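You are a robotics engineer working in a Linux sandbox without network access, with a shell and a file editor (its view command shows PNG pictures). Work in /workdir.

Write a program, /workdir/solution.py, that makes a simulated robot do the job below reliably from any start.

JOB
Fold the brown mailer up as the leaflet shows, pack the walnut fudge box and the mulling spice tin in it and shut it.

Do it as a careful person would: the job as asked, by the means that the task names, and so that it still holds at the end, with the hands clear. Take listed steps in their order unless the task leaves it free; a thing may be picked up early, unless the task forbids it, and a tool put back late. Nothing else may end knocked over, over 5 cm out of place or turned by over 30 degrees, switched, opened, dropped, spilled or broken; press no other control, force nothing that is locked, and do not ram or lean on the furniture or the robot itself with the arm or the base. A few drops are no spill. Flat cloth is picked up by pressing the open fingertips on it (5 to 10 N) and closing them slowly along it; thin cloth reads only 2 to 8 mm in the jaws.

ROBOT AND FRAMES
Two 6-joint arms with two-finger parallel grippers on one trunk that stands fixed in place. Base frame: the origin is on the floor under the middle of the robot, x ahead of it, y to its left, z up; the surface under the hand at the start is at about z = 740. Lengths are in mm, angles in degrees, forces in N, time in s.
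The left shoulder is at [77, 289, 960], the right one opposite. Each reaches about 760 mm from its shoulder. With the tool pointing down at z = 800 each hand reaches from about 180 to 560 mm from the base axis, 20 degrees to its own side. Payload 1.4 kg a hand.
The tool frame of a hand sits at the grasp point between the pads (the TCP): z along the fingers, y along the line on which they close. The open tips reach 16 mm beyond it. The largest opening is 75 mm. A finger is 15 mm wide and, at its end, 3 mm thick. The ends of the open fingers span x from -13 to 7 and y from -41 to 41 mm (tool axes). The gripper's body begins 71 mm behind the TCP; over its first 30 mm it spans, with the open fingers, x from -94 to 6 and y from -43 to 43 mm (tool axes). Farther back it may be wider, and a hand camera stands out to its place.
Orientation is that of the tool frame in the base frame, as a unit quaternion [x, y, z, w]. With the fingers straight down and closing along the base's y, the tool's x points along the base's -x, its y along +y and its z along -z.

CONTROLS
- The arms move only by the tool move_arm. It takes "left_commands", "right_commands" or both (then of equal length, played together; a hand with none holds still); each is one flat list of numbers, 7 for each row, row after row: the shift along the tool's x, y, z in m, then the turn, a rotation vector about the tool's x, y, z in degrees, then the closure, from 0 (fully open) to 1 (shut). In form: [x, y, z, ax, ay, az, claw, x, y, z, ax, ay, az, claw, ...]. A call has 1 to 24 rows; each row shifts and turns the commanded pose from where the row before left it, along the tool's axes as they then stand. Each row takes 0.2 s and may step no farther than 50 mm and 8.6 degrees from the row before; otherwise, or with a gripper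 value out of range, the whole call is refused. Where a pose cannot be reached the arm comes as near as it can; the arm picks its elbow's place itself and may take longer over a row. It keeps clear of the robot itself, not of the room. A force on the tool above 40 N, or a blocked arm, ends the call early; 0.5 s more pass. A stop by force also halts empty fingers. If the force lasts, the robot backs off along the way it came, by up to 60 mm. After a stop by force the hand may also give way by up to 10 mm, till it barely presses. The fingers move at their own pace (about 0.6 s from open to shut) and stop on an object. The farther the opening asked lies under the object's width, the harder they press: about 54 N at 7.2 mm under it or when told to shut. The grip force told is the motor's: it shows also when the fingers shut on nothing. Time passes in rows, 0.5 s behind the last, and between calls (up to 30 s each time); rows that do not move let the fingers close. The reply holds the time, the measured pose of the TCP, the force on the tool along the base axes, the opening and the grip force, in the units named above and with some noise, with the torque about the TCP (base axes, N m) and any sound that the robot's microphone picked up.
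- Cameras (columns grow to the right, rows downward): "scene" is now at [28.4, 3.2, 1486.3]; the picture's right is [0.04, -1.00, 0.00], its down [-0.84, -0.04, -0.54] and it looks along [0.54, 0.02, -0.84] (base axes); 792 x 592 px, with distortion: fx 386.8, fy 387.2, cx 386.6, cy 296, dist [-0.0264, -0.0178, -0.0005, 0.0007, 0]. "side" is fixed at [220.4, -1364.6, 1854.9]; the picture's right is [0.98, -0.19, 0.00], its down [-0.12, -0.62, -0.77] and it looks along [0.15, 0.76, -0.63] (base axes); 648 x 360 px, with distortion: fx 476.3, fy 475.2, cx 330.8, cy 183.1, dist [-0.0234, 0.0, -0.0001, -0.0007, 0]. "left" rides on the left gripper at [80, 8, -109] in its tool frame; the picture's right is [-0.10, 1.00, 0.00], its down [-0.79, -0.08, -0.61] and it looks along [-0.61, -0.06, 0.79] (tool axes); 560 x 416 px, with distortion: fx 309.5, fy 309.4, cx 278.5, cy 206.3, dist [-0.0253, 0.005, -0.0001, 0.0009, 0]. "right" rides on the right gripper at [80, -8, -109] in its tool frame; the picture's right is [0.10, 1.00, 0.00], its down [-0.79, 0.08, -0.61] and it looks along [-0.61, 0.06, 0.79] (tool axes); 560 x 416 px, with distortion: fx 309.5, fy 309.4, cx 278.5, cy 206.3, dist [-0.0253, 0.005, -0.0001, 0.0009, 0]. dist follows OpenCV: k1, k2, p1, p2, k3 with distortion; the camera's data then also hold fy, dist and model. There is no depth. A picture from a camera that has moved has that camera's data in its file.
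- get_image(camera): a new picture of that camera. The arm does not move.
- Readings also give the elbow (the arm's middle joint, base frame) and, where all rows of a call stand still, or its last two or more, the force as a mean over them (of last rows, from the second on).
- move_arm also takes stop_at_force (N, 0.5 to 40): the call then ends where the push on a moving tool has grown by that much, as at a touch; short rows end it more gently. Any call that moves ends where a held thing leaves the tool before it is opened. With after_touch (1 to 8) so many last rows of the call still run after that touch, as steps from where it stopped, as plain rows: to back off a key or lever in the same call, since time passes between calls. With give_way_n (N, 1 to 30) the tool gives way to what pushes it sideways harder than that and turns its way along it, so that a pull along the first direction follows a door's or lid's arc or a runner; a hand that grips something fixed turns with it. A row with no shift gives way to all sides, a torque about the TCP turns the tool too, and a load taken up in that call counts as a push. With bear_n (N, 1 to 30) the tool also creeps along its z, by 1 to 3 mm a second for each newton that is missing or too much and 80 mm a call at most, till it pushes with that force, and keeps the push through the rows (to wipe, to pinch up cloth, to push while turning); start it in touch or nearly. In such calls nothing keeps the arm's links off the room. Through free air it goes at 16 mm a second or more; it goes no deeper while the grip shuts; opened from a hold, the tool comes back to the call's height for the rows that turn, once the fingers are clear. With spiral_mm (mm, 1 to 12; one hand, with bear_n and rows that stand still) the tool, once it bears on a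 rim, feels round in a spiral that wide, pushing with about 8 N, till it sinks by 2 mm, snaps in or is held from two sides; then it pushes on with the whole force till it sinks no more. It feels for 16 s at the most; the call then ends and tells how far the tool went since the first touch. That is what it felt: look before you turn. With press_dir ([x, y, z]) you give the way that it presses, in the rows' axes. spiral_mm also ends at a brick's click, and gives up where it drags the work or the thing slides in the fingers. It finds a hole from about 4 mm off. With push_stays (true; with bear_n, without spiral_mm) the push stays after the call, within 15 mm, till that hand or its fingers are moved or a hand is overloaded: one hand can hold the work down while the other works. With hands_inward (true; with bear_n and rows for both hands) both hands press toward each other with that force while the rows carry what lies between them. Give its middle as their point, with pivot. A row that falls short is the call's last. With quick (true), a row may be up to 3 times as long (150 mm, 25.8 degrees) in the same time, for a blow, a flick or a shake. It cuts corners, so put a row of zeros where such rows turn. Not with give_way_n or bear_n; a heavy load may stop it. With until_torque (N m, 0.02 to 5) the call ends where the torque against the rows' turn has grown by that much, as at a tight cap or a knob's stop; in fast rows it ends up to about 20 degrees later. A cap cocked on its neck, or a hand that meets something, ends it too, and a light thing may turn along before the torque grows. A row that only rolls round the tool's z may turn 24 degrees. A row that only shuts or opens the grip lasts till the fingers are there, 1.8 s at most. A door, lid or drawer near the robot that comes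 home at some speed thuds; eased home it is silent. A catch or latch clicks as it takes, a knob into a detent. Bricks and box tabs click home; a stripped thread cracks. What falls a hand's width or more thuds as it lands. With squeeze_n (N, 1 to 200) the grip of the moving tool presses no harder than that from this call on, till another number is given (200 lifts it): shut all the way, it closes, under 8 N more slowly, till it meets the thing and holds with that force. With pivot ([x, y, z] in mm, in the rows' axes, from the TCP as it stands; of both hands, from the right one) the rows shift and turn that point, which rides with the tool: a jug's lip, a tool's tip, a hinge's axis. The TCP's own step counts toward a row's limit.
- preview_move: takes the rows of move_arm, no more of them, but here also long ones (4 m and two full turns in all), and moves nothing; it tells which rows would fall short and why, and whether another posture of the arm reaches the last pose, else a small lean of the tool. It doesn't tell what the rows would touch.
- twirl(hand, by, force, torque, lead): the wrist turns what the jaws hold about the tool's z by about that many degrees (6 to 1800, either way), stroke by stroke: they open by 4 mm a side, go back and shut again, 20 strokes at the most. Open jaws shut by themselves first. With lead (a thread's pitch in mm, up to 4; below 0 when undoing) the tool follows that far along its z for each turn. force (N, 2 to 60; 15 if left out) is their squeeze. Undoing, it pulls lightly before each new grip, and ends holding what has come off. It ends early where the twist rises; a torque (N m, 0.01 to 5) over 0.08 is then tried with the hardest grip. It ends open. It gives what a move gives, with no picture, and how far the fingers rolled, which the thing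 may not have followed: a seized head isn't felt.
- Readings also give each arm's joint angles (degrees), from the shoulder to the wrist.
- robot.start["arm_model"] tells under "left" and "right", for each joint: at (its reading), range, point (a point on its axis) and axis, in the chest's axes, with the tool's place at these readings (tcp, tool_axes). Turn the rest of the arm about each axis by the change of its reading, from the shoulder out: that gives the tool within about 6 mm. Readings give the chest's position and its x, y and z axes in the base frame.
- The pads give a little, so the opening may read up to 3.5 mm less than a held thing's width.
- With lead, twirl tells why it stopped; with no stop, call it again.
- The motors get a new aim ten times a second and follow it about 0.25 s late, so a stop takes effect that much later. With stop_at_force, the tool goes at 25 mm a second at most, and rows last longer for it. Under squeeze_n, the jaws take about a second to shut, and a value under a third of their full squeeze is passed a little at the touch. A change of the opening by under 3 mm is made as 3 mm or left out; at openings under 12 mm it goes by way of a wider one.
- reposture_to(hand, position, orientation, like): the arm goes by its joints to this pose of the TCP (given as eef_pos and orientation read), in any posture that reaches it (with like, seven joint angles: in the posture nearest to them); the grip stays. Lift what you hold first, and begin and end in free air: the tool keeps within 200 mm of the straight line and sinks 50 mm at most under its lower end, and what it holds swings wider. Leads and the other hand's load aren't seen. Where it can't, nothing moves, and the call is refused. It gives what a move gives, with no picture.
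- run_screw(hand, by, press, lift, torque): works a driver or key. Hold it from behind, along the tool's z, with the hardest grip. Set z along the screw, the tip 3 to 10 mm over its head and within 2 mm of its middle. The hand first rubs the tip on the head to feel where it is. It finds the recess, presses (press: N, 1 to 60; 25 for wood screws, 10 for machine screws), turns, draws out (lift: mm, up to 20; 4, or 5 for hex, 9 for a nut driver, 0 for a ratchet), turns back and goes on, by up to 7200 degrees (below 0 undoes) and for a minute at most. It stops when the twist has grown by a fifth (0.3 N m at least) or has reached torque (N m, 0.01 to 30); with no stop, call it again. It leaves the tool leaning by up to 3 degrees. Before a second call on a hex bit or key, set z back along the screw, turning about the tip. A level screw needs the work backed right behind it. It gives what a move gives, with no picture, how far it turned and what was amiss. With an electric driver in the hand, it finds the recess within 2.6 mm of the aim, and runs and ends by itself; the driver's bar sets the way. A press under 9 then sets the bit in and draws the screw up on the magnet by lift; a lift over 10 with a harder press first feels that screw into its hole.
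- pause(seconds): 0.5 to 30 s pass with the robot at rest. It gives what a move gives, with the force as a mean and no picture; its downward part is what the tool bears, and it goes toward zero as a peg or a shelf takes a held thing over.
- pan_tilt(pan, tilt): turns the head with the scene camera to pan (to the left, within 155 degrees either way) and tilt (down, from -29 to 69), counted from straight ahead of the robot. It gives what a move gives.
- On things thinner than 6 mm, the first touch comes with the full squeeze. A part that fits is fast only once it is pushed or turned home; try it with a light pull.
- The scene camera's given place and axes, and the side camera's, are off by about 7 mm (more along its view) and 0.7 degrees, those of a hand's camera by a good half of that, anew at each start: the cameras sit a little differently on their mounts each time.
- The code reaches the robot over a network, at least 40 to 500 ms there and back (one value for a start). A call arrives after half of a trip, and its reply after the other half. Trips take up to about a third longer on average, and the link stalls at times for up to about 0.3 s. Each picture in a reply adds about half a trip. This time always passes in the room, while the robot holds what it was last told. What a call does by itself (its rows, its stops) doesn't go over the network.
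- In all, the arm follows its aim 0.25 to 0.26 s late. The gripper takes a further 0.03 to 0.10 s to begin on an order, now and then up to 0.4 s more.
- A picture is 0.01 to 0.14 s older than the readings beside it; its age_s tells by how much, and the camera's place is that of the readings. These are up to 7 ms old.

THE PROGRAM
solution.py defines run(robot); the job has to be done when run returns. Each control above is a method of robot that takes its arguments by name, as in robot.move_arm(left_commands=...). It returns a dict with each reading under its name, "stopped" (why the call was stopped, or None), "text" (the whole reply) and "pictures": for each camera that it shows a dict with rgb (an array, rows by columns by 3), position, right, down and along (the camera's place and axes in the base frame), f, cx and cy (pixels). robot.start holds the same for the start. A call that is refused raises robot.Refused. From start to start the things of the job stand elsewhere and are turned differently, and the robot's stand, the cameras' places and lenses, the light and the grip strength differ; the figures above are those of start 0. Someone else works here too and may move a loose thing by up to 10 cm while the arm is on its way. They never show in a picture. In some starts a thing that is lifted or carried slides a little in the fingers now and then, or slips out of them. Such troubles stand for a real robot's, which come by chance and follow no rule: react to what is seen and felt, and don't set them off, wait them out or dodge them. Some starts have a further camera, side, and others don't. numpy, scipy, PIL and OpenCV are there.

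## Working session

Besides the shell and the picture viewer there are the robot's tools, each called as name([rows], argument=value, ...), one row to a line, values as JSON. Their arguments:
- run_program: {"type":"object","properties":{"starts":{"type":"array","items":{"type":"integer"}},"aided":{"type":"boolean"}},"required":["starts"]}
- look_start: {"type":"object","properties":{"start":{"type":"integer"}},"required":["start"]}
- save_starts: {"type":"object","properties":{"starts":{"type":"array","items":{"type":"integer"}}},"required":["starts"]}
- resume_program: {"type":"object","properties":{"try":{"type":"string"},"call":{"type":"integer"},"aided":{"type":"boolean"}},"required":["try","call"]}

Start 0 reads:
time_s: 0.0
left_eef_pos: [315.7, 110.8, 952.8]
left_orientation: [0.002, 1.0, -0.004, 0.002]
left_ft_force: [-0.4, -0.3, -0.2]
left_moment: [0.02, -0.01, 0.02]
left_width: 74.9
left_grasp_force: 0.2
left_joint angles: [32.1, 17.8, 0.0, 90.0, 71.7, 89.7, 32.0]
left_elbow: [145.9, 246.1, 1211.0]
right_eef_pos: [306.0, -132.7, 952.9]
right_orientation: [-0.001, 1.0, 0.001, -0.002]
right_ft_force: [-1.1, -0.4, -0.1]
right_moment: [-0.02, 0.0, 0.01]
right_width: 74.9
right_grasp_force: 0.1
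right_joint angles: [30.0, 14.1, 0.0, 94.9, 71.1, 89.8, 29.8]
right_elbow: [133.0, -258.0, 1216.0]
chest position: [-0.1, 0.0, 960.0]
chest axes: [[1.0, -0.0004, 0.0], [0.0004, 1.0, 0.0], [0.0, 0.0, 1.0]]
head pan, tilt: [2.5, 57.0]
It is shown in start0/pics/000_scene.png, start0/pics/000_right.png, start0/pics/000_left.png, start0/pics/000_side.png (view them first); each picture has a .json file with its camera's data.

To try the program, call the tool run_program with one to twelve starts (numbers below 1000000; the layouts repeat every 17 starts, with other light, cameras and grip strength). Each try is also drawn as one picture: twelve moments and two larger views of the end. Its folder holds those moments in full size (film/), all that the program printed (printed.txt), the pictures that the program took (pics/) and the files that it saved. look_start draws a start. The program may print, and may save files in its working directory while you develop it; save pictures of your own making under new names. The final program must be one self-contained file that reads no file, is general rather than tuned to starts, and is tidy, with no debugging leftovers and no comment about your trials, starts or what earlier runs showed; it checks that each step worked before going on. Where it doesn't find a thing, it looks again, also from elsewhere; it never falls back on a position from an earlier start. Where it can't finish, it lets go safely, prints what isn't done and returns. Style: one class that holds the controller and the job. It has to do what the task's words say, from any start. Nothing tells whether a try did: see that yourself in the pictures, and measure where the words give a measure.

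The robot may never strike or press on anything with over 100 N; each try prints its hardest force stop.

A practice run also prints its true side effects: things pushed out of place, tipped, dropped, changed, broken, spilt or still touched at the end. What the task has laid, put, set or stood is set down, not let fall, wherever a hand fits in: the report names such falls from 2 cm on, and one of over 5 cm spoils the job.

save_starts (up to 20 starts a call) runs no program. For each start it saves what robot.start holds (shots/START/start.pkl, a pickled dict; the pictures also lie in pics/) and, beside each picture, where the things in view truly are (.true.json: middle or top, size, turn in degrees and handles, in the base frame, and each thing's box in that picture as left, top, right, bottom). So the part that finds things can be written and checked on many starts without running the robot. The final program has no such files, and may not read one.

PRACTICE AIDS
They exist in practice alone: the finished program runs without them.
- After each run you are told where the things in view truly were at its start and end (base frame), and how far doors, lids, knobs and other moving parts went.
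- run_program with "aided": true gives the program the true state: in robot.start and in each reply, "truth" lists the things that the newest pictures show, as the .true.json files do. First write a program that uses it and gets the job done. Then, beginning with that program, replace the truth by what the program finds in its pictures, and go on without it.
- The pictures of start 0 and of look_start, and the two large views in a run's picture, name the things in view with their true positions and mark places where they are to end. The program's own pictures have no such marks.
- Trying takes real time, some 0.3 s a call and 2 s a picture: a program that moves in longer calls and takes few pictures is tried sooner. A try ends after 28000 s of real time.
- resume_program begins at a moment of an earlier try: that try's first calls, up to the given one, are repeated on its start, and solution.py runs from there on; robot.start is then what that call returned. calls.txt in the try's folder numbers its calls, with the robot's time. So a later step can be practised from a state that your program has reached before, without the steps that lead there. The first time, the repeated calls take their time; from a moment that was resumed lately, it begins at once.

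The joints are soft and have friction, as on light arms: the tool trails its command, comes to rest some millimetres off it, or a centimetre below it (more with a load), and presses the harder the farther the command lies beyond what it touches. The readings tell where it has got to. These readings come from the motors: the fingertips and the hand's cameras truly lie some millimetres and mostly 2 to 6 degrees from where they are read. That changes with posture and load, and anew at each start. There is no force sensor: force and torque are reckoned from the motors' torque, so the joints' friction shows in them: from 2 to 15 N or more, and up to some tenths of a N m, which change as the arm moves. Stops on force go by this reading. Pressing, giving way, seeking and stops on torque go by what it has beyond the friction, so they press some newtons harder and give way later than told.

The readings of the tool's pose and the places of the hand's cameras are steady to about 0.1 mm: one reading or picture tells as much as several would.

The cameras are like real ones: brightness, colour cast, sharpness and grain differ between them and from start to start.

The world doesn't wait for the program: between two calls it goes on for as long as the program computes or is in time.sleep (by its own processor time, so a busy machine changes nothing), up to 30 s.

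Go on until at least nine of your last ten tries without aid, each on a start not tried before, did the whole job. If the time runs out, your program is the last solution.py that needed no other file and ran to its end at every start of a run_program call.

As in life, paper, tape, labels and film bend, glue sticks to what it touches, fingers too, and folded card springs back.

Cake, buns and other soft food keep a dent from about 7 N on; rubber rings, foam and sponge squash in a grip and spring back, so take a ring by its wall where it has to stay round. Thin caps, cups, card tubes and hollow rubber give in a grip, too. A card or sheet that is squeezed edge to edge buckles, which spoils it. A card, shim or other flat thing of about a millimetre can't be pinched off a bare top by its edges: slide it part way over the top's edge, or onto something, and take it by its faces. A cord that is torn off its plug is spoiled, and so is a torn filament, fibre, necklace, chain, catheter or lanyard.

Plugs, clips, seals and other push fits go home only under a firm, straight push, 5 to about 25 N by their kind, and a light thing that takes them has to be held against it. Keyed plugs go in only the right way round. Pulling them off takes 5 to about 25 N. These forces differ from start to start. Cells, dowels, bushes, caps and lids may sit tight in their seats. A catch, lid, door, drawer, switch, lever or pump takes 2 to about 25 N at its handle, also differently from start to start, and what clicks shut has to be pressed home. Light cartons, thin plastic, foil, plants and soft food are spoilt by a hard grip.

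```bash
cd /workdir; ls -laR . | head -50; cat start0/pics/*.json; nproc; free -g; python3 -c "import cv2, numpy, scipy; print(cv2.__version__, numpy.__version__, scipy.__version__)"; pip list 2>/dev/null
```

```text
.:
total 16
drwxr-xr-x  4 agent agent 4096 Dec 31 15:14 .
drwxr-xr-x 22 root  root  4096 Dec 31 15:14 ..
drwxr-xr-x  2 agent agent 4096 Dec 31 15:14 pics
drwxr-xr-x  3 agent agent 4096 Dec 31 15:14 start0

./pics:
total 8
drwxr-xr-x 2 agent agent 4096 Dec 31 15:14 .
drwxr-xr-x 4 agent agent 4096 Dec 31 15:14 ..

./start0:
total 12
drwxr-xr-x 3 agent agent 4096 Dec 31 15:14 .
drwxr-xr-x 4 agent agent 4096 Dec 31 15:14 ..
drwxr-xr-x 2 agent agent 4096 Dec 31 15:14 pics

./start0/pics:
total 1728
drwxr-xr-x 2 agent agent   4096 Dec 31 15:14 .
drwxr-xr-x 3 agent agent   4096 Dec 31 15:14 ..
-rw-r--r-- 1 agent agent    275 Jan  1  1970 000_left.json
-rw-r--r-- 1 agent agent 312812 Jan  1  1970 000_left.png
-rw-r--r-- 1 agent agent    274 Jan  1  1970 000_right.json
-rw-r--r-- 1 agent agent 282311 Jan  1  1970 000_right.png
-rw-r--r-- 1 agent agent    273 Jan  1  1970 000_scene.json
-rw-r--r-- 1 agent agent 749927 Jan  1  1970 000_scene.png
-rw-r--r-- 1 agent agent    274 Jan  1  1970 000_side.json
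-rw-r--r-- 1 agent agent 392461 Jan  1  1970 000_side.png
{"position": [235.6, 120.3, 1060.4], "right": [0.1003, 0.9949, -0.0074], "down": [0.7834, -0.0744, 0.617], "along": [0.6133, -0.0678, -0.7869], "f": 309.5, "cx": 278.5, "cy": 206.3, "fy": 309.4, "dist": [-0.0253, 0.005, -0.0001, 0.0009, 0], "model": "radial", "age_s": 0.033}{"position": [225.2, -140.9, 1063.5], "right": [-0.0997, 0.995, 0.0022], "down": [0.7879, 0.0776, 0.6109], "along": [0.6077, 0.0626, -0.7916], "f": 309.5, "cx": 278.5, "cy": 206.3, "fy": 309.4, "dist": [-0.0253, 0.005, -0.0001, 0.0009, 0], "model": "radial", "age_s": 0.035}{"position": [28.4, 3.2, 1486.3], "right": [0.0425, -0.9991, 0.0], "down": [-0.8377, -0.0357, -0.5449], "along": [0.5444, 0.0232, -0.8385], "f": 386.8, "cx": 386.6, "cy": 296.0, "fy": 387.2, "dist": [-0.0264, -0.0178, -0.0005, 0.0007, 0], "model": "radial", "age_s": 0.014}{"position": [220.4, -1364.6, 1854.9], "right": [0.9819, -0.1893, 0.0], "down": [-0.1199, -0.622, -0.7738], "along": [0.1464, 0.7598, -0.6335], "f": 476.3, "cx": 330.8, "cy": 183.1, "fy": 475.2, "dist": [-0.0234, 0.0, -0.0001, -0.0007, 0], "model": "radial", "age_s": 0.042}2
               total        used        free      shared  buff/cache   available
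Mem:               3           0           3           0           0           3
Swap:              0           0           0
4.12.0 2.3.5 1.16.1
```

View /workdir/start0/pics/000_scene.png

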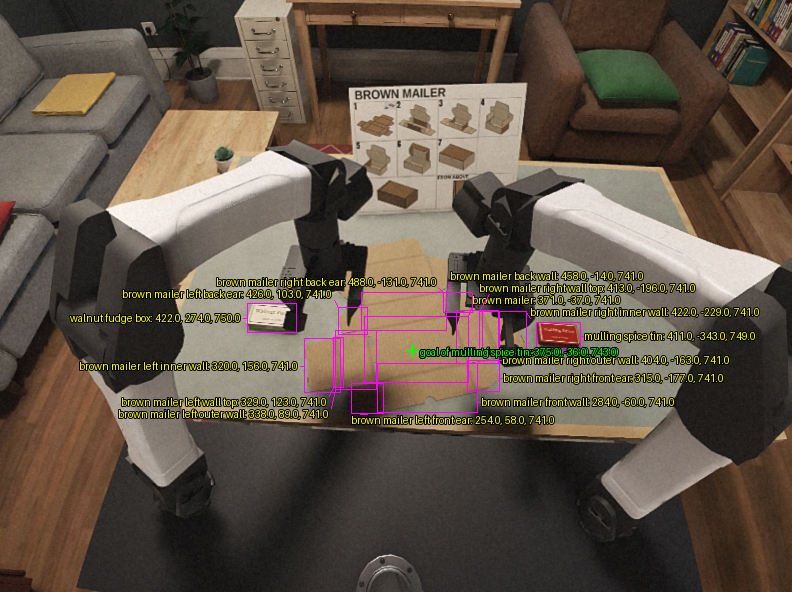

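View /workdir/start0/pics/000_right.png

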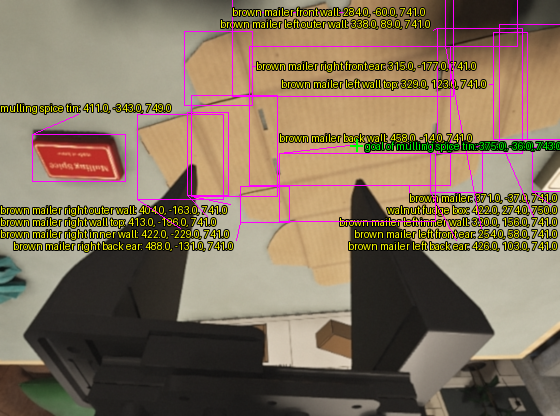

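View /workdir/start0/pics/000_left.png

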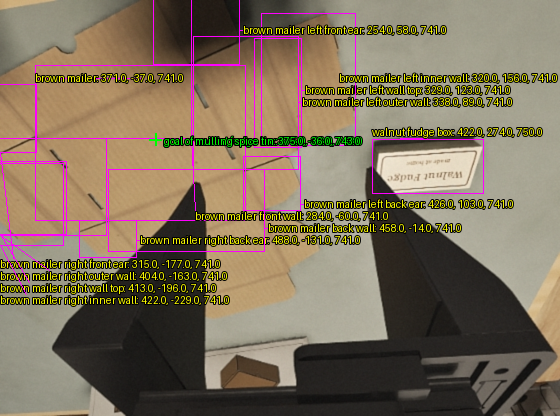

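View /workdir/start0/pics/000_side.png

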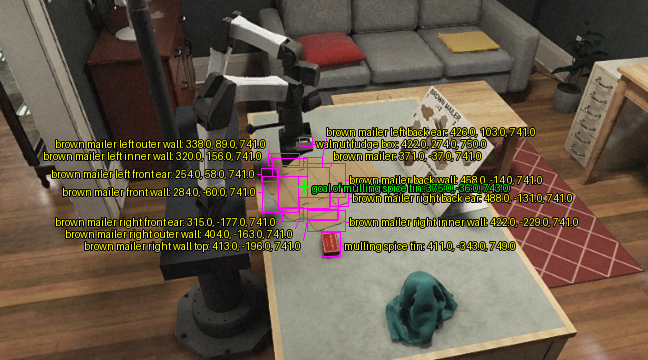

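save_starts(starts=[0,1,2,3,4,5,6,7,8,9,10,11,12,13,14,15,16])

```text
shots/0: start.pkl, pics/000_scene.true.json, pics/000_right.true.json, pics/000_left.true.json, pics/000_side.true.json
shots/1: start.pkl, pics/000_scene.true.json, pics/000_right.true.json, pics/000_left.true.json, pics/000_side.true.json
shots/2: start.pkl, pics/000_scene.true.json, pics/000_right.true.json, pics/000_left.true.json, pics/000_side.true.json
shots/3: start.pkl, pics/000_scene.true.json, pics/000_right.true.json, pics/000_left.true.json, pics/000_side.true.json
shots/4: start.pkl, pics/000_scene.true.json, pics/000_right.true.json, pics/000_left.true.json, pics/000_side.true.json
shots/5: start.pkl, pics/000_scene.true.json, pics/000_right.true.json, pics/000_left.true.json, pics/000_side.true.json
shots/6: start.pkl, pics/000_scene.true.json, pics/000_right.true.json, pics/000_left.true.json, pics/000_side.true.json
shots/7: start.pkl, pics/000_scene.true.json, pics/000_right.true.json, pics/000_left.true.json, pics/000_side.true.json
shots/8: start.pkl, pics/000_scene.true.json, pics/000_right.true.json, pics/000_left.true.json, pics/000_side.true.json
shots/9: start.pkl, pics/000_scene.true.json, pics/000_right.true.json, pics/000_left.true.json, pics/000_side.true.json
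shots/10: start.pkl, pics/000_scene.true.json, pics/000_right.true.json, pics/000_left.true.json, pics/000_side.true.json
shots/11: start.pkl, pics/000_scene.true.json, pics/000_right.true.json, pics/000_left.true.json, pics/000_side.true.json
shots/12: start.pkl, pics/000_scene.true.json, pics/000_right.true.json, pics/000_left.true.json, pics/000_side.true.json
shots/13: start.pkl, pics/000_scene.true.json, pics/000_right.true.json, pics/000_left.true.json, pics/000_side.true.json
shots/14: start.pkl, pics/000_scene.true.json, pics/000_right.true.json, pics/000_left.true.json, pics/000_side.true.json
shots/15: start.pkl, pics/000_scene.true.json, pics/000_right.true.json, pics/000_left.true.json, pics/000_side.true.json
shots/16: start.pkl, pics/000_scene.true.json, pics/000_right.true.json, pics/000_left.true.json, pics/000_side.true.json
```

```bash
cd /workdir; ls -R shots/0; python3 -c "
import json,pickle
for c in ['scene','side']:
    d=json.load(open(f'shots/0/pics/000_{c}.true.json'))
    print(json.dumps(d)[:6000]); print()
s=pickle.load(open('shots/0/start.pkl','rb'))
for k,v in s.items():
    if k=='pictures':
        for c,p in v.items(): print(c,{a:(b if a!='rgb' else b.shape) for a,b in p.items()})
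    else: print(k,':',v)
"
```

```text
shots/0:
pics
start.pkl

shots/0/pics:
000_left.json
000_left.png
000_left.true.json
000_right.json
000_right.png
000_right.true.json
000_scene.json
000_scene.png
000_scene.true.json
000_side.json
000_side.png
000_side.true.json
{"time_s": 0.0, "things": [{"name": "brown mailer", "centre": [371.0, -37.0, 741.0], "size": [196.0, 118.0, 3.0], "yaw": -75.0, "tilt": 0, "foot_top_z": [740.0, 743.0], "box": [364, 316, 468, 382]}, {"name": "walnut fudge box", "centre": [422.0, 274.0, 750.0], "size": [110.0, 52.0, 20.0], "yaw": -93.0, "tilt": 0, "foot_top_z": [740.0, 760.0], "box": [247, 303, 296, 332]}, {"name": "brown mailer inside", "top": [375.0, -36.0, 743.0], "size": [152.0, 91.0], "yaw": -75.0}, {"name": "mulling spice tin", "centre": [411.0, -343.0, 749.0], "size": [85.0, 50.0, 18.0], "yaw": -93.0, "tilt": 0, "foot_top_z": [740.0, 758.0], "box": [536, 322, 580, 348]}, {"name": "brown mailer left wall top", "centre": [329.0, 123.0, 741.0], "moves": "turns", "axis": [0.97, 0.26, 0.0], "pivot": [330.0, 119.0, 741.0], "now": 0.0, "shut_open": [90.0, 0.0], "box": [333, 337, 343, 387]}, {"name": "brown mailer left inner wall", "centre": [320.0, 156.0, 741.0], "handles": [[314.0, 178.0, 741.0]], "moves": "turns", "axis": [0.97, 0.26, 0.0], "pivot": [328.0, 126.0, 741.0], "now": 0.0, "shut_open": [90.0, 0.0], "box": [304, 338, 340, 392]}, {"name": "brown mailer left outer wall", "centre": [338.0, 89.0, 741.0], "moves": "turns", "axis": [0.97, 0.26, 0.0], "pivot": [346.0, 58.0, 741.0], "now": -0.0, "shut_open": [90.0, 0.0], "box": [335, 330, 376, 389]}, {"name": "brown mailer right front ear", "centre": [315.0, -177.0, 741.0], "handles": [[325.0, -196.0, 741.0]], "moves": "turns", "axis": [-0.97, -0.26, 0.0], "pivot": [307.0, -152.0, 741.0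], "now": -0.0, "shut_open": [90.0, 0.0], "box": [467, 360, 499, 391]}, {"name": "brown mailer front wall", "centre": [284.0, -60.0, 741.0], "moves": "turns", "axis": [-0.26, 0.97, 0.0], "pivot": [314.0, -52.0, 741.0], "now": 0.0, "shut_open": [90.0, 0.0], "box": [377, 363, 477, 412]}, {"name": "brown mailer left front ear", "centre": [254.0, 58.0, 741.0], "handles": [[252.0, 79.0, 741.0]], "moves": "turns", "axis": [0.97, 0.26, 0.0], "pivot": [258.0, 32.0, 741.0], "now": -0.0, "shut_open": [90.0, 0.0], "box": [351, 383, 383, 413]}, {"name": "brown mailer right outer wall", "centre": [404.0, -163.0, 741.0], "moves": "turns", "axis": [-0.97, -0.26, 0.0], "pivot": [396.0, -132.0, 741.0], "now": -0.0, "shut_open": [90.0, 0.0], "box": [456, 310, 498, 363]}, {"name": "brown mailer left back ear", "centre": [426.0, 103.0, 741.0], "handles": [[417.0, 122.0, 741.0]], "moves": "turns", "axis": [0.97, 0.26, 0.0], "pivot": [435.0, 78.0, 741.0], "now": 0.0, "shut_open": [90.0, 0.0], "box": [338, 307, 367, 334]}, {"name": "brown mailer right wall top", "centre": [413.0, -196.0, 741.0], "moves": "turns", "axis": [-0.97, -0.26, 0.0], "pivot": [412.0, -193.0, 741.0], "now": 0.0, "shut_open": [90.0, 0.0], "box": [479, 311, 499, 356]}, {"name": "brown mailer right inner wall", "centre": [422.0, -229.0, 741.0], "handles": [[428.0, -252.0, 741.0]], "moves": "turns", "axis": [-0.97, -0.26, 0.0], "pivot": [414.0, -199.0, 741.0], "now": 0.0, "shut_open": [90.0, 0.0], "box": [482, 311, 526, 353]}, {"name": "brown mailer right back ear", "centre": [488.0, -131.0, 741.0], "handles": [[489.0, -152.0, 741.0]], "moves": "turns", "axis": [-0.97, -0.26, 0.0], "pivot": [483.0, -105.0, 741.0], "now": 0.0, "shut_open": [90.0, 0.0], "box": [443, 292, 472, 312]}, {"name": "brown mailer back wall", "centre":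 [458.0, -14.0, 741.0], "moves": "turns", "axis": [0.26, -0.97, 0.0], "pivot": [428.0, -22.0, 741.0], "now": -0.0, "shut_open": [90.0, 0.0], "box": [361, 292, 446, 330]}]}

{"time_s": 0.0, "things": [{"name": "brown mailer", "centre": [371.0, -37.0, 741.0], "size": [196.0, 118.0, 3.0], "yaw": -75.0, "tilt": 0, "foot_top_z": [740.0, 743.0], "box": [278, 167, 329, 208]}, {"name": "walnut fudge box", "centre": [422.0, 274.0, 750.0], "size": [110.0, 52.0, 20.0], "yaw": -93.0, "tilt": 0, "foot_top_z": [740.0, 760.0], "box": [299, 137, 312, 146]}, {"name": "brown mailer inside", "top": [375.0, -36.0, 743.0], "size": [152.0, 91.0], "yaw": -75.0}, {"name": "mulling spice tin", "centre": [411.0, -343.0, 749.0], "size": [85.0, 50.0, 18.0], "yaw": -93.0, "tilt": 0, "foot_top_z": [740.0, 758.0], "box": [321, 232, 340, 256]}, {"name": "brown mailer left wall top", "centre": [329.0, 123.0, 741.0], "moves": "turns", "axis": [0.97, 0.26, 0.0], "pivot": [330.0, 119.0, 741.0], "now": 0.0, "shut_open": [90.0, 0.0]}, {"name": "brown mailer left inner wall", "centre": [320.0, 156.0, 741.0], "handles": [[314.0, 178.0, 741.0]], "moves": "turns", "axis": [0.97, 0.26, 0.0], "pivot": [328.0, 126.0, 741.0], "now": 0.0, "shut_open": [90.0, 0.0], "box": [268, 153, 299, 165]}, {"name": "brown mailer left outer wall", "centre": [338.0, 89.0, 741.0], "moves": "turns", "axis": [0.97, 0.26, 0.0], "pivot": [346.0, 58.0, 741.0], "now": -0.0, "shut_open": [90.0, 0.0], "box": [272, 158, 307, 176]}, {"name": "brown mailer right front ear", "centre": [315.0, -177.0, 741.0], "handles": [[325.0, -196.0, 741.0]], "moves": "turns", "axis": [-0.97, -0.26, 0.0], "pivot": [307.0, -152.0, 741.0], "now": -0.0, "shut_open": [90.0, 0.0], "box": [282, 207, 303, 221]}, {"name": "brown mailer front wall", "centre": [284.0,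 -60.0, 741.0], "moves": "turns", "axis": [-0.26, 0.97, 0.0], "pivot": [314.0, -52.0, 741.0], "now": 0.0, "shut_open": [90.0, 0.0], "box": [262, 176, 298, 212]}, {"name": "brown mailer left front ear", "centre": [254.0, 58.0, 741.0], "handles": [[252.0, 79.0, 741.0]], "moves": "turns", "axis": [0.97, 0.26, 0.0], "pivot": [258.0, 32.0, 741.0], "now": -0.0, "shut_open": [90.0, 0.0], "box": [261, 168, 277, 181]}, {"name": "brown mailer right outer wall", "centre": [404.0, -163.0, 741.0], "moves": "turns", "axis": [-0.97, -0.26, 0.0], "pivot": [396.0, -132.0, 741.0], "now": -0.0, "shut_open": [90.0, 0.0], "box": [299, 197, 338, 219]}, {"name": "brown mailer left back ear", "centre": [426.0, 103.0, 741.0], "handles": [[417.0, 122.0, 741.0]], "moves": "turns", "axis": [0.97, 0.26, 0.0], "pivot": [435.0, 78.0, 741.0], "now": 0.0, "shut_open": [90.0, 0.0], "box": [303, 157, 322, 167]}, {"name": "brown mailer right wall top", "centre": [413.0, -196.0, 741.0], "moves": "turns", "axis": [-0.97, -0.26, 0.0], "pivot": [412.0, -193.0, 741.0], "now": 0.0, "shut_open": [90.0, 0.0], "box": [307, 209, 337, 220]}, {"name": "brown mailer right inner wall", "centre": [422.0, -229.0, 741.0], "handles": [[428.0, -252.0, 741.0]], "moves": "turns", "axis": [-0.97, -0.26, 0.0], "pivot": [414.0, -199.0, 741.0], "now": 0.0, "shut_open": [90.0, 0.0], "box": [307, 210, 345, 231]}, {"name": "brown mailer right back ear", "centre": [488.0, -131.0, 741.0], "handles": [[489.0, -152.0, 741.0]], "moves": "turns", "axis": [-0.97, -0.26, 0.0], "pivot": [483.0, -105.0, 741.0], "now": 0.0, "shut_open": [90.0, 0.0], "box": [330, 192, 348, 206]}, {"name": "brown mailer back wall", "centre": [458.0, -14.0, 741.0], "moves": "turns", "axis": [0.26, -0.97, 0.0], "pivot": [428.0, -22.0, 741.0], "now": -0.0, "shut_open":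 [90.0, 0.0], "box": [307, 163, 345, 197]}]}

stopped : None
text : time_s: 0.0
left_eef_pos: [315.7, 110.8, 952.8]
left_orientation: [0.002, 1.0, -0.004, 0.002]
left_ft_force: [-0.4, -0.3, -0.2]
left_moment: [0.02, -0.01, 0.02]
left_width: 74.9
left_grasp_force: 0.2
left_joint angles: [32.1, 17.8, 0.0, 90.0, 71.7, 89.7, 32.0]
left_elbow: [145.9, 246.1, 1211.0]
right_eef_pos: [306.0, -132.7, 952.9]
right_orientation: [-0.001, 1.0, 0.001, -0.002]
right_ft_force: [-1.1, -0.4, -0.1]
right_moment: [-0.02, 0.0, 0.01]
right_width: 74.9
right_grasp_force: 0.1
right_joint angles: [30.0, 14.1, 0.0, 94.9, 71.1, 89.8, 29.8]
right_elbow: [133.0, -258.0, 1216.0]
chest position: [-0.1, 0.0, 960.0]
chest axes: [[1.0, -0.0004, 0.0], [0.0004, 1.0, 0.0], [0.0, 0.0, 1.0]]
head pan, tilt: [2.5, 57.0]
time_s : 0.0
left_eef_pos : [315.7, 110.8, 952.8]
left_orientation : [0.002, 1.0, -0.004, 0.002]
left_ft_force : [-0.4, -0.3, -0.2]
left_moment : [0.02, -0.01, 0.02]
left_width : 74.9
left_grasp_force : 0.2
left_joint angles : [32.1, 17.8, 0.0, 90.0, 71.7, 89.7, 32.0]
left_elbow : [145.9, 246.1, 1211.0]
right_eef_pos : [306.0, -132.7, 952.9]
right_orientation : [-0.001, 1.0, 0.001, -0.002]
right_ft_force : [-1.1, -0.4, -0.1]
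right_moment : [-0.02, 0.0, 0.01]
right_width : 74.9
right_grasp_force : 0.1
right_joint angles : [30.0, 14.1, 0.0, 94.9, 71.1, 89.8, 29.8]
right_elbow : [133.0, -258.0, 1216.0]
chest position : [-0.1, 0.0, 960.0]
chest axes : [[1.0, -0.0004, 0.0], [0.0004, 1.0, 0.0], [0.0, 0.0, 1.0]]
head pan, tilt : [2.5, 57.0]
scene {'position': array([  28.4,    3.2, 1486.3]), 'right': array([ 0.0425, -0.9991,  0.    ]), 'down': array([-0.8377, -0.0357, -0.5449]), 'along': array([ 0.5444,  0.0232, -0.8385]), 'f': 386.8, 'cx': 386.6, 'cy': 296.0, 'fy': 387.2, 'dist': array([-0.0264, -0.0178, -0.0005,  0.0007,  0.    ]), 'model': 'radial', 'age_s': 0.014, 'rgb': (592, 792, 3)}
right {'position': array([ 225.2, -140.9, 1063.5]), 'right': array([-0.0997,  0.995 ,  0.0022]), 'down': array([0.7879, 0.0776, 0.6109]), 'along': array([ 0.6077,  0.0626, -0.7916]), 'f': 309.5, 'cx': 278.5, 'cy': 206.3, 'fy': 309.4, 'dist': array([-0.0253,  0.005 , -0.0001,  0.0009,  0.    ]), 'model': 'radial', 'age_s': 0.035, 'rgb': (416, 560, 3)}
left {'position': array([ 235.6,  120.3, 1060.4]), 'right': array([ 0.1003,  0.9949, -0.0074]), 'down': array([ 0.7834, -0.0744,  0.617 ]), 'along': array([ 0.6133, -0.0678, -0.7869]), 'f': 309.5, 'cx': 278.5, 'cy': 206.3, 'fy': 309.4, 'dist': array([-0.0253,  0.005 , -0.0001,  0.0009,  0.    ]), 'model': 'radial', 'age_s': 0.033, 'rgb': (416, 560, 3)}
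side {'position': array([  220.4, -1364.6,  1854.9]), 'right': array([ 0.9819, -0.1893,  0.    ]), 'down': array([-0.1199, -0.622 , -0.7738]), 'along': array([ 0.1464,  0.7598, -0.6335]), 'f': 476.3, 'cx': 330.8, 'cy': 183.1, 'fy': 475.2, 'dist': array([-0.0234,  0.    , -0.0001, -0.0007,  0.    ]), 'model': 'radial', 'age_s': 0.042, 'rgb': (360, 648, 3)}
arm_model : {'left': {'at': [32.13, 17.84, 0.0, 89.99, 71.71, 89.72, 32.0], 'range': [[-148.0, 173.0], [-88.0, 118.0], [0.0, 0.0], [2.0, 175.0], [-88.0, 88.0], [2.0, 178.0], [-118.0, 118.0]], 'point': [[60.0, 300.0, -40.9], [76.9, 289.3, 0.0], [76.9, 289.3, 0.0], [145.4, 246.3, 251.3], [358.5, 112.5, 233.4], [392.4, 91.2, 159.7], [359.1, 111.9, 124.1]], 'axis': [[0.0, 0.0, -1.0], [0.5319, 0.8468, 0.0], [0.0, 0.0, 0.0], [0.5319, 0.8468, 0.0], [0.5319, 0.8468, 0.0], [0.8468, -0.5318, 0.0081], [-0.0042, 0.0085, 1.0]], 'slides': [False, False, False, False, False, False, False], 'tcp': [315.7, 110.9, -7.1], 'tool_axes': [[-1.0, 0.0023, -0.0042], [0.0024, 1.0, -0.0085], [0.0042, -0.0085, -1.0]]}, 'right': {'at': [29.96, 14.06, 0.0, 94.94, 71.11, 89.84, 29.8], 'range': [[-148.0, 173.0], [-88.0, 118.0], [0.0, 0.0], [2.0, 175.0], [-88.0, 88.0], [2.0, 178.0], [-118.0, 118.0]], 'point': [[60.0, -300.0, -40.9], [77.3, -290.0, 0.0], [77.3, -290.0, 0.0], [132.9, -258.0, 256.1], [350.5, -132.5, 233.1], [384.6, -112.9, 159.0], [350.3, -132.6, 123.8]], 'axis': [[0.0, 0.0, 1.0], [-0.4993, 0.8664, 0.0], [0.0, 0.0, 0.0], [-0.4993, 0.8664, 0.0], [-0.4993, 0.8664, 0.0], [-0.8664, -0.4993, 0.0019], [-0.003, 0.0015, -1.0]], 'slides': [False, False, False, False, False, False, False], 'tcp': [305.9, -132.5, -7.1], 'tool_axes': [[-1.0, -0.0027, 0.003], [-0.0027, 1.0, 0.0015], [-0.003, 0.0015, -1.0]]}}
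```

View /workdir/shots/0/pics/000_scene.png

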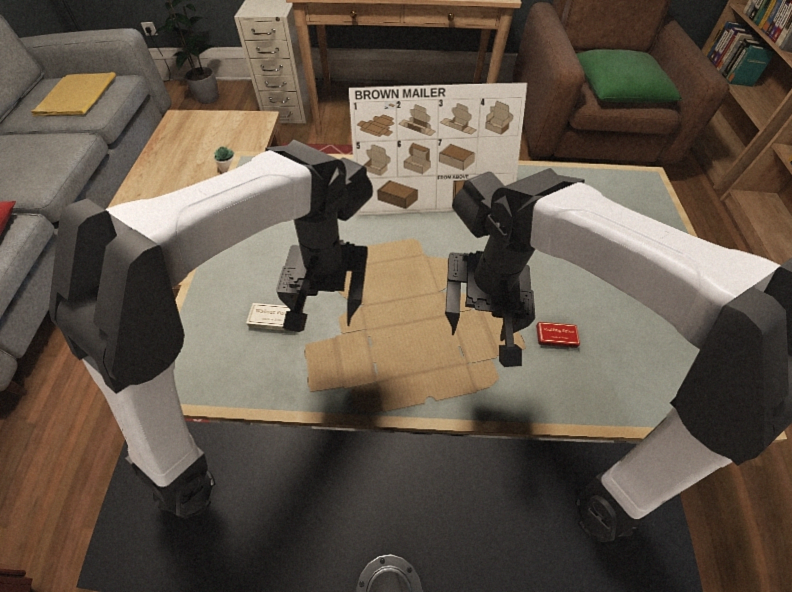

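```bash
cd /workdir; mkdir -p tmp; python3 -c "
import json,pickle,cv2,numpy as np
ims=[]
for i in range(17):
    th={}
    for c in ['scene','side','left','right']:
        try: d=json.load(open(f'shots/{i}/pics/000_{c}.true.json'))
        except: continue
        for t in d['things']: th[t['name']]=t
    s=pickle.load(open(f'shots/{i}/start.pkl','rb'))
    print(i,list(s['pictures']), s['pictures']['scene']['rgb'].shape, s['pictures']['left']['rgb'].shape, round(s['pictures']['scene']['f']), round(s['pictures']['left']['f']), s['head pan, tilt'], s['chest position'], s['left_eef_pos'])
    for n,t in th.items():
        if 'moves' not in t: print('   ',n,t.get('centre',t.get('top')),t['size'],t['yaw'])
    print('   ',[n.replace('brown mailer ','') for n,t in th.items() if 'moves' in t and ('wall' not in n and 'ear' not in n)])
    im=cv2.imread(f'shots/{i}/pics/000_scene.png'); im=cv2.resize(im,(660,493)); cv2.putText(im,str(i),(10,30),0,1,(0,255,255),2); ims.append(im)
ims.append(ims[0]*0)
for k in range(3):
    cv2.imwrite(f'tmp/ov{k}.png',np.vstack([np.hstack(ims[6*k+3*r:6*k+3*r+3]) for r in range(2)]))
"
```

```text
0 ['scene', 'right', 'left', 'side'] (592, 792, 3) (416, 560, 3) 387 310 [2.5, 57.0] [-0.1, 0.0, 960.0] [315.7, 110.8, 952.8]
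    brown mailer [371.0, -37.0, 741.0] [196.0, 118.0, 3.0] -75.0
    walnut fudge box [422.0, 274.0, 750.0] [110.0, 52.0, 20.0] -93.0
    brown mailer inside [375.0, -36.0, 743.0] [152.0, 91.0] -75.0
    mulling spice tin [411.0, -343.0, 749.0] [85.0, 50.0, 18.0] -93.0
    []
1 ['scene', 'right', 'left', 'side'] (592, 792, 3) (416, 560, 3) 401 310 [14.9, 62.7] [0.0, 0.1, 959.9] [360.3, 377.7, 952.7]
    brown mailer [370.0, 121.0, 741.0] [196.0, 118.0, 3.0] -83.0
    walnut fudge box [399.0, 478.0, 750.0] [110.0, 52.0, 20.0] -88.0
    brown mailer inside [374.0, 121.0, 743.0] [152.0, 91.0] -83.0
    mulling spice tin [443.0, -190.0, 749.0] [85.0, 50.0, 18.0] -102.0
    ['left lid wing']
2 ['scene', 'right', 'left', 'side'] (592, 792, 3) (416, 560, 3) 384 310 [-3.3, 58.1] [0.0, -0.1, 959.9] [352.3, 177.9, 952.7]
    brown mailer [407.0, 55.0, 741.0] [196.0, 118.0, 3.0] -110.0
    walnut fudge box [489.0, 379.0, 750.0] [110.0, 52.0, 20.0] -78.0
    brown mailer inside [411.0, 54.0, 743.0] [152.0, 91.0] -110.0
    mulling spice tin [482.0, -251.0, 749.0] [85.0, 50.0, 18.0] -80.0
    []
3 ['scene', 'right', 'left', 'side'] (592, 792, 3) (416, 560, 3) 401 310 [-6.0, 58.0] [-0.1, -0.1, 959.9] [312.5, 118.4, 952.7]
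    brown mailer [419.0, -17.0, 741.0] [196.0, 118.0, 3.0] -72.0
    walnut fudge box [482.0, 275.0, 750.0] [110.0, 52.0, 20.0] -78.0
    brown mailer inside [423.0, -16.0, 743.0] [152.0, 91.0] -72.0
    mulling spice tin [489.0, -351.0, 749.0] [85.0, 50.0, 18.0] -96.0
    ['left lid wing']
4 ['scene', 'right', 'left', 'side'] (592, 792, 3) (416, 560, 3) 384 310 [-8.8, 68.3] [0.1, 0.1, 960.1] [320.0, 94.3, 952.8]
    brown mailer [272.0, -24.0, 741.0] [196.0, 118.0, 3.0] -107.0
    walnut fudge box [328.0, 281.0, 750.0] [110.0, 52.0, 20.0] -102.0
    brown mailer inside [276.0, -25.0, 743.0] [152.0, 91.0] -107.0
    mulling spice tin [344.0, -349.0, 749.0] [85.0, 50.0, 18.0] -73.0
    ['left lid wing']
5 ['scene', 'right', 'left', 'side'] (592, 792, 3) (416, 560, 3) 432 310 [-2.6, 60.7] [-0.0, 0.1, 960.1] [265.6, 66.9, 984.0]
    brown mailer [413.0, -81.0, 741.0] [196.0, 118.0, 3.0] -98.0
    walnut fudge box [437.0, 274.0, 750.0] [110.0, 52.0, 20.0] -103.0
    brown mailer inside [416.0, -82.0, 743.0] [152.0, 91.0] -98.0
    mulling spice tin [479.0, -360.0, 749.0] [85.0, 50.0, 18.0] -97.0
    ['right lid wing']
6 ['scene', 'right', 'left', 'side'] (592, 792, 3) (416, 560, 3) 431 310 [-4.8, 53.5] [-0.0, -0.1, 960.1] [257.2, 462.7, 1009.7]
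    brown mailer [427.0, 8.0, 741.0] [196.0, 118.0, 3.0] -85.0
    walnut fudge box [492.0, 307.0, 750.0] [110.0, 52.0, 20.0] -92.0
    brown mailer inside [431.0, 9.0, 743.0] [152.0, 91.0] -85.0
    mulling spice tin [454.0, -302.0, 749.0] [85.0, 50.0, 18.0] -99.0
    ['right lid wing']
7 ['scene', 'right', 'left', 'side'] (592, 792, 3) (416, 560, 3) 440 310 [2.1, 63.6] [-0.1, -0.0, 959.9] [329.2, 219.4, 952.7]
    brown mailer [393.0, 77.0, 741.0] [196.0, 118.0, 3.0] -70.0
    walnut fudge box [396.0, 364.0, 750.0] [110.0, 52.0, 20.0] -81.0
    brown mailer inside [397.0, 78.0, 743.0] [152.0, 91.0] -70.0
    mulling spice tin [414.0, -250.0, 749.0] [85.0, 50.0, 18.0] -60.0
    ['left lid wing']
8 ['scene', 'right', 'left', 'side'] (592, 792, 3) (416, 560, 3) 431 310 [10.6, 65.9] [0.0, -0.1, 959.9] [336.7, 333.6, 953.0]
    brown mailer [320.0, 95.0, 741.0] [196.0, 118.0, 3.0] -61.0
    walnut fudge box [373.0, 409.0, 750.0] [110.0, 52.0, 20.0] -83.0
    brown mailer inside [324.0, 97.0, 743.0] [152.0, 91.0] -61.0
    mulling spice tin [393.0, -192.0, 749.0] [85.0, 50.0, 18.0] -68.0
    ['left lid wing', 'lid']
9 ['scene', 'right', 'left', 'side'] (592, 792, 3) (416, 560, 3) 389 310 [-2.3, 60.5] [-0.1, 0.1, 960.0] [356.6, 480.3, 950.3]
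    brown mailer [405.0, -68.0, 741.0] [196.0, 118.0, 3.0] -94.0
    walnut fudge box [436.0, 265.0, 750.0] [110.0, 52.0, 20.0] -119.0
    brown mailer inside [409.0, -68.0, 743.0] [152.0, 91.0] -94.0
    mulling spice tin [462.0, -382.0, 749.0] [85.0, 50.0, 18.0] -77.0
    ['right lid wing', 'lid']
10 ['scene', 'right', 'left', 'side'] (592, 792, 3) (416, 560, 3) 398 310 [11.5, 66.0] [0.0, 0.0, 960.0] [310.4, 244.8, 973.3]
    brown mailer [329.0, 90.0, 741.0] [196.0, 118.0, 3.0] -58.0
    walnut fudge box [350.0, 386.0, 750.0] [110.0, 52.0, 20.0] -90.0
    brown mailer inside [332.0, 92.0, 743.0] [152.0, 91.0] -58.0
    mulling spice tin [342.0, -267.0, 749.0] [85.0, 50.0, 18.0] -98.0
    ['left lid wing']
11 ['scene', 'right', 'left', 'side'] (592, 792, 3) (416, 560, 3) 428 310 [3.1, 60.1] [0.1, 0.1, 959.9] [374.5, 254.9, 952.7]
    brown mailer [319.0, 28.0, 741.0] [196.0, 118.0, 3.0] -129.0
    walnut fudge box [363.0, 383.0, 750.0] [110.0, 52.0, 20.0] -102.0
    brown mailer inside [322.0, 26.0, 743.0] [152.0, 91.0] -129.0
    mulling spice tin [357.0, -271.0, 749.0] [85.0, 50.0, 18.0] -78.0
    ['right lid wing', 'lid']
12 ['scene', 'right', 'left', 'side'] (592, 792, 3) (416, 560, 3) 415 310 [19.3, 63.9] [-0.1, -0.2, 960.0] [291.3, 332.4, 996.1]
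    brown mailer [325.0, 164.0, 741.0] [196.0, 118.0, 3.0] -85.0
    walnut fudge box [372.0, 461.0, 750.0] [110.0, 52.0, 20.0] -97.0
    brown mailer inside [329.0, 165.0, 743.0] [152.0, 91.0] -85.0
    mulling spice tin [345.0, -169.0, 749.0] [85.0, 50.0, 18.0] -118.0
    []
13 ['scene', 'right', 'left', 'side'] (592, 792, 3) (416, 560, 3) 383 310 [-2.3, 67.0] [0.0, -0.0, 960.1] [316.6, 105.1, 988.7]
    brown mailer [303.0, -9.0, 741.0] [196.0, 118.0, 3.0] -91.0
    walnut fudge box [345.0, 327.0, 750.0] [110.0, 52.0, 20.0] -78.0
    brown mailer inside [307.0, -9.0, 743.0] [152.0, 91.0] -91.0
    mulling spice tin [355.0, -322.0, 749.0] [85.0, 50.0, 18.0] -82.0
    []
14 ['scene', 'right', 'left', 'side'] (592, 792, 3) (416, 560, 3) 388 310 [1.5, 58.1] [-0.1, -0.1, 960.0] [256.9, 93.5, 1016.3]
    brown mailer [449.0, -8.0, 741.0] [196.0, 118.0, 3.0] -80.0
    walnut fudge box [451.0, 338.0, 750.0] [110.0, 52.0, 20.0] -81.0
    brown mailer inside [453.0, -7.0, 743.0] [152.0, 91.0] -80.0
    mulling spice tin [464.0, -319.0, 749.0] [85.0, 50.0, 18.0] -83.0
    ['left lid wing']
15 ['scene', 'right', 'left', 'side'] (592, 792, 3) (416, 560, 3) 420 310 [-10.9, 60.1] [0.3, -0.1, 960.1] [270.5, 37.8, 996.0]
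    brown mailer [282.0, -49.0, 741.0] [196.0, 118.0, 3.0] -109.0
    walnut fudge box [312.0, 255.0, 750.0] [110.0, 52.0, 20.0] -90.0
    brown mailer inside [285.0, -51.0, 743.0] [152.0, 91.0] -109.0
    mulling spice tin [316.0, -357.0, 749.0] [85.0, 50.0, 18.0] -82.0
    ['right lid wing', 'lid']
16 ['scene', 'right', 'left', 'side'] (592, 792, 3) (416, 560, 3) 428 310 [7.4, 62.0] [-0.1, 0.1, 960.1] [245.3, 480.8, 1024.7]
    brown mailer [333.0, 18.0, 741.0] [196.0, 118.0, 3.0] -67.0
    walnut fudge box [362.0, 380.0, 750.0] [110.0, 52.0, 20.0] -79.0
    brown mailer inside [337.0, 20.0, 743.0] [152.0, 91.0] -67.0
    mulling spice tin [371.0, -276.0, 749.0] [85.0, 50.0, 18.0] -96.0
    ['right lid wing', 'lid']
```

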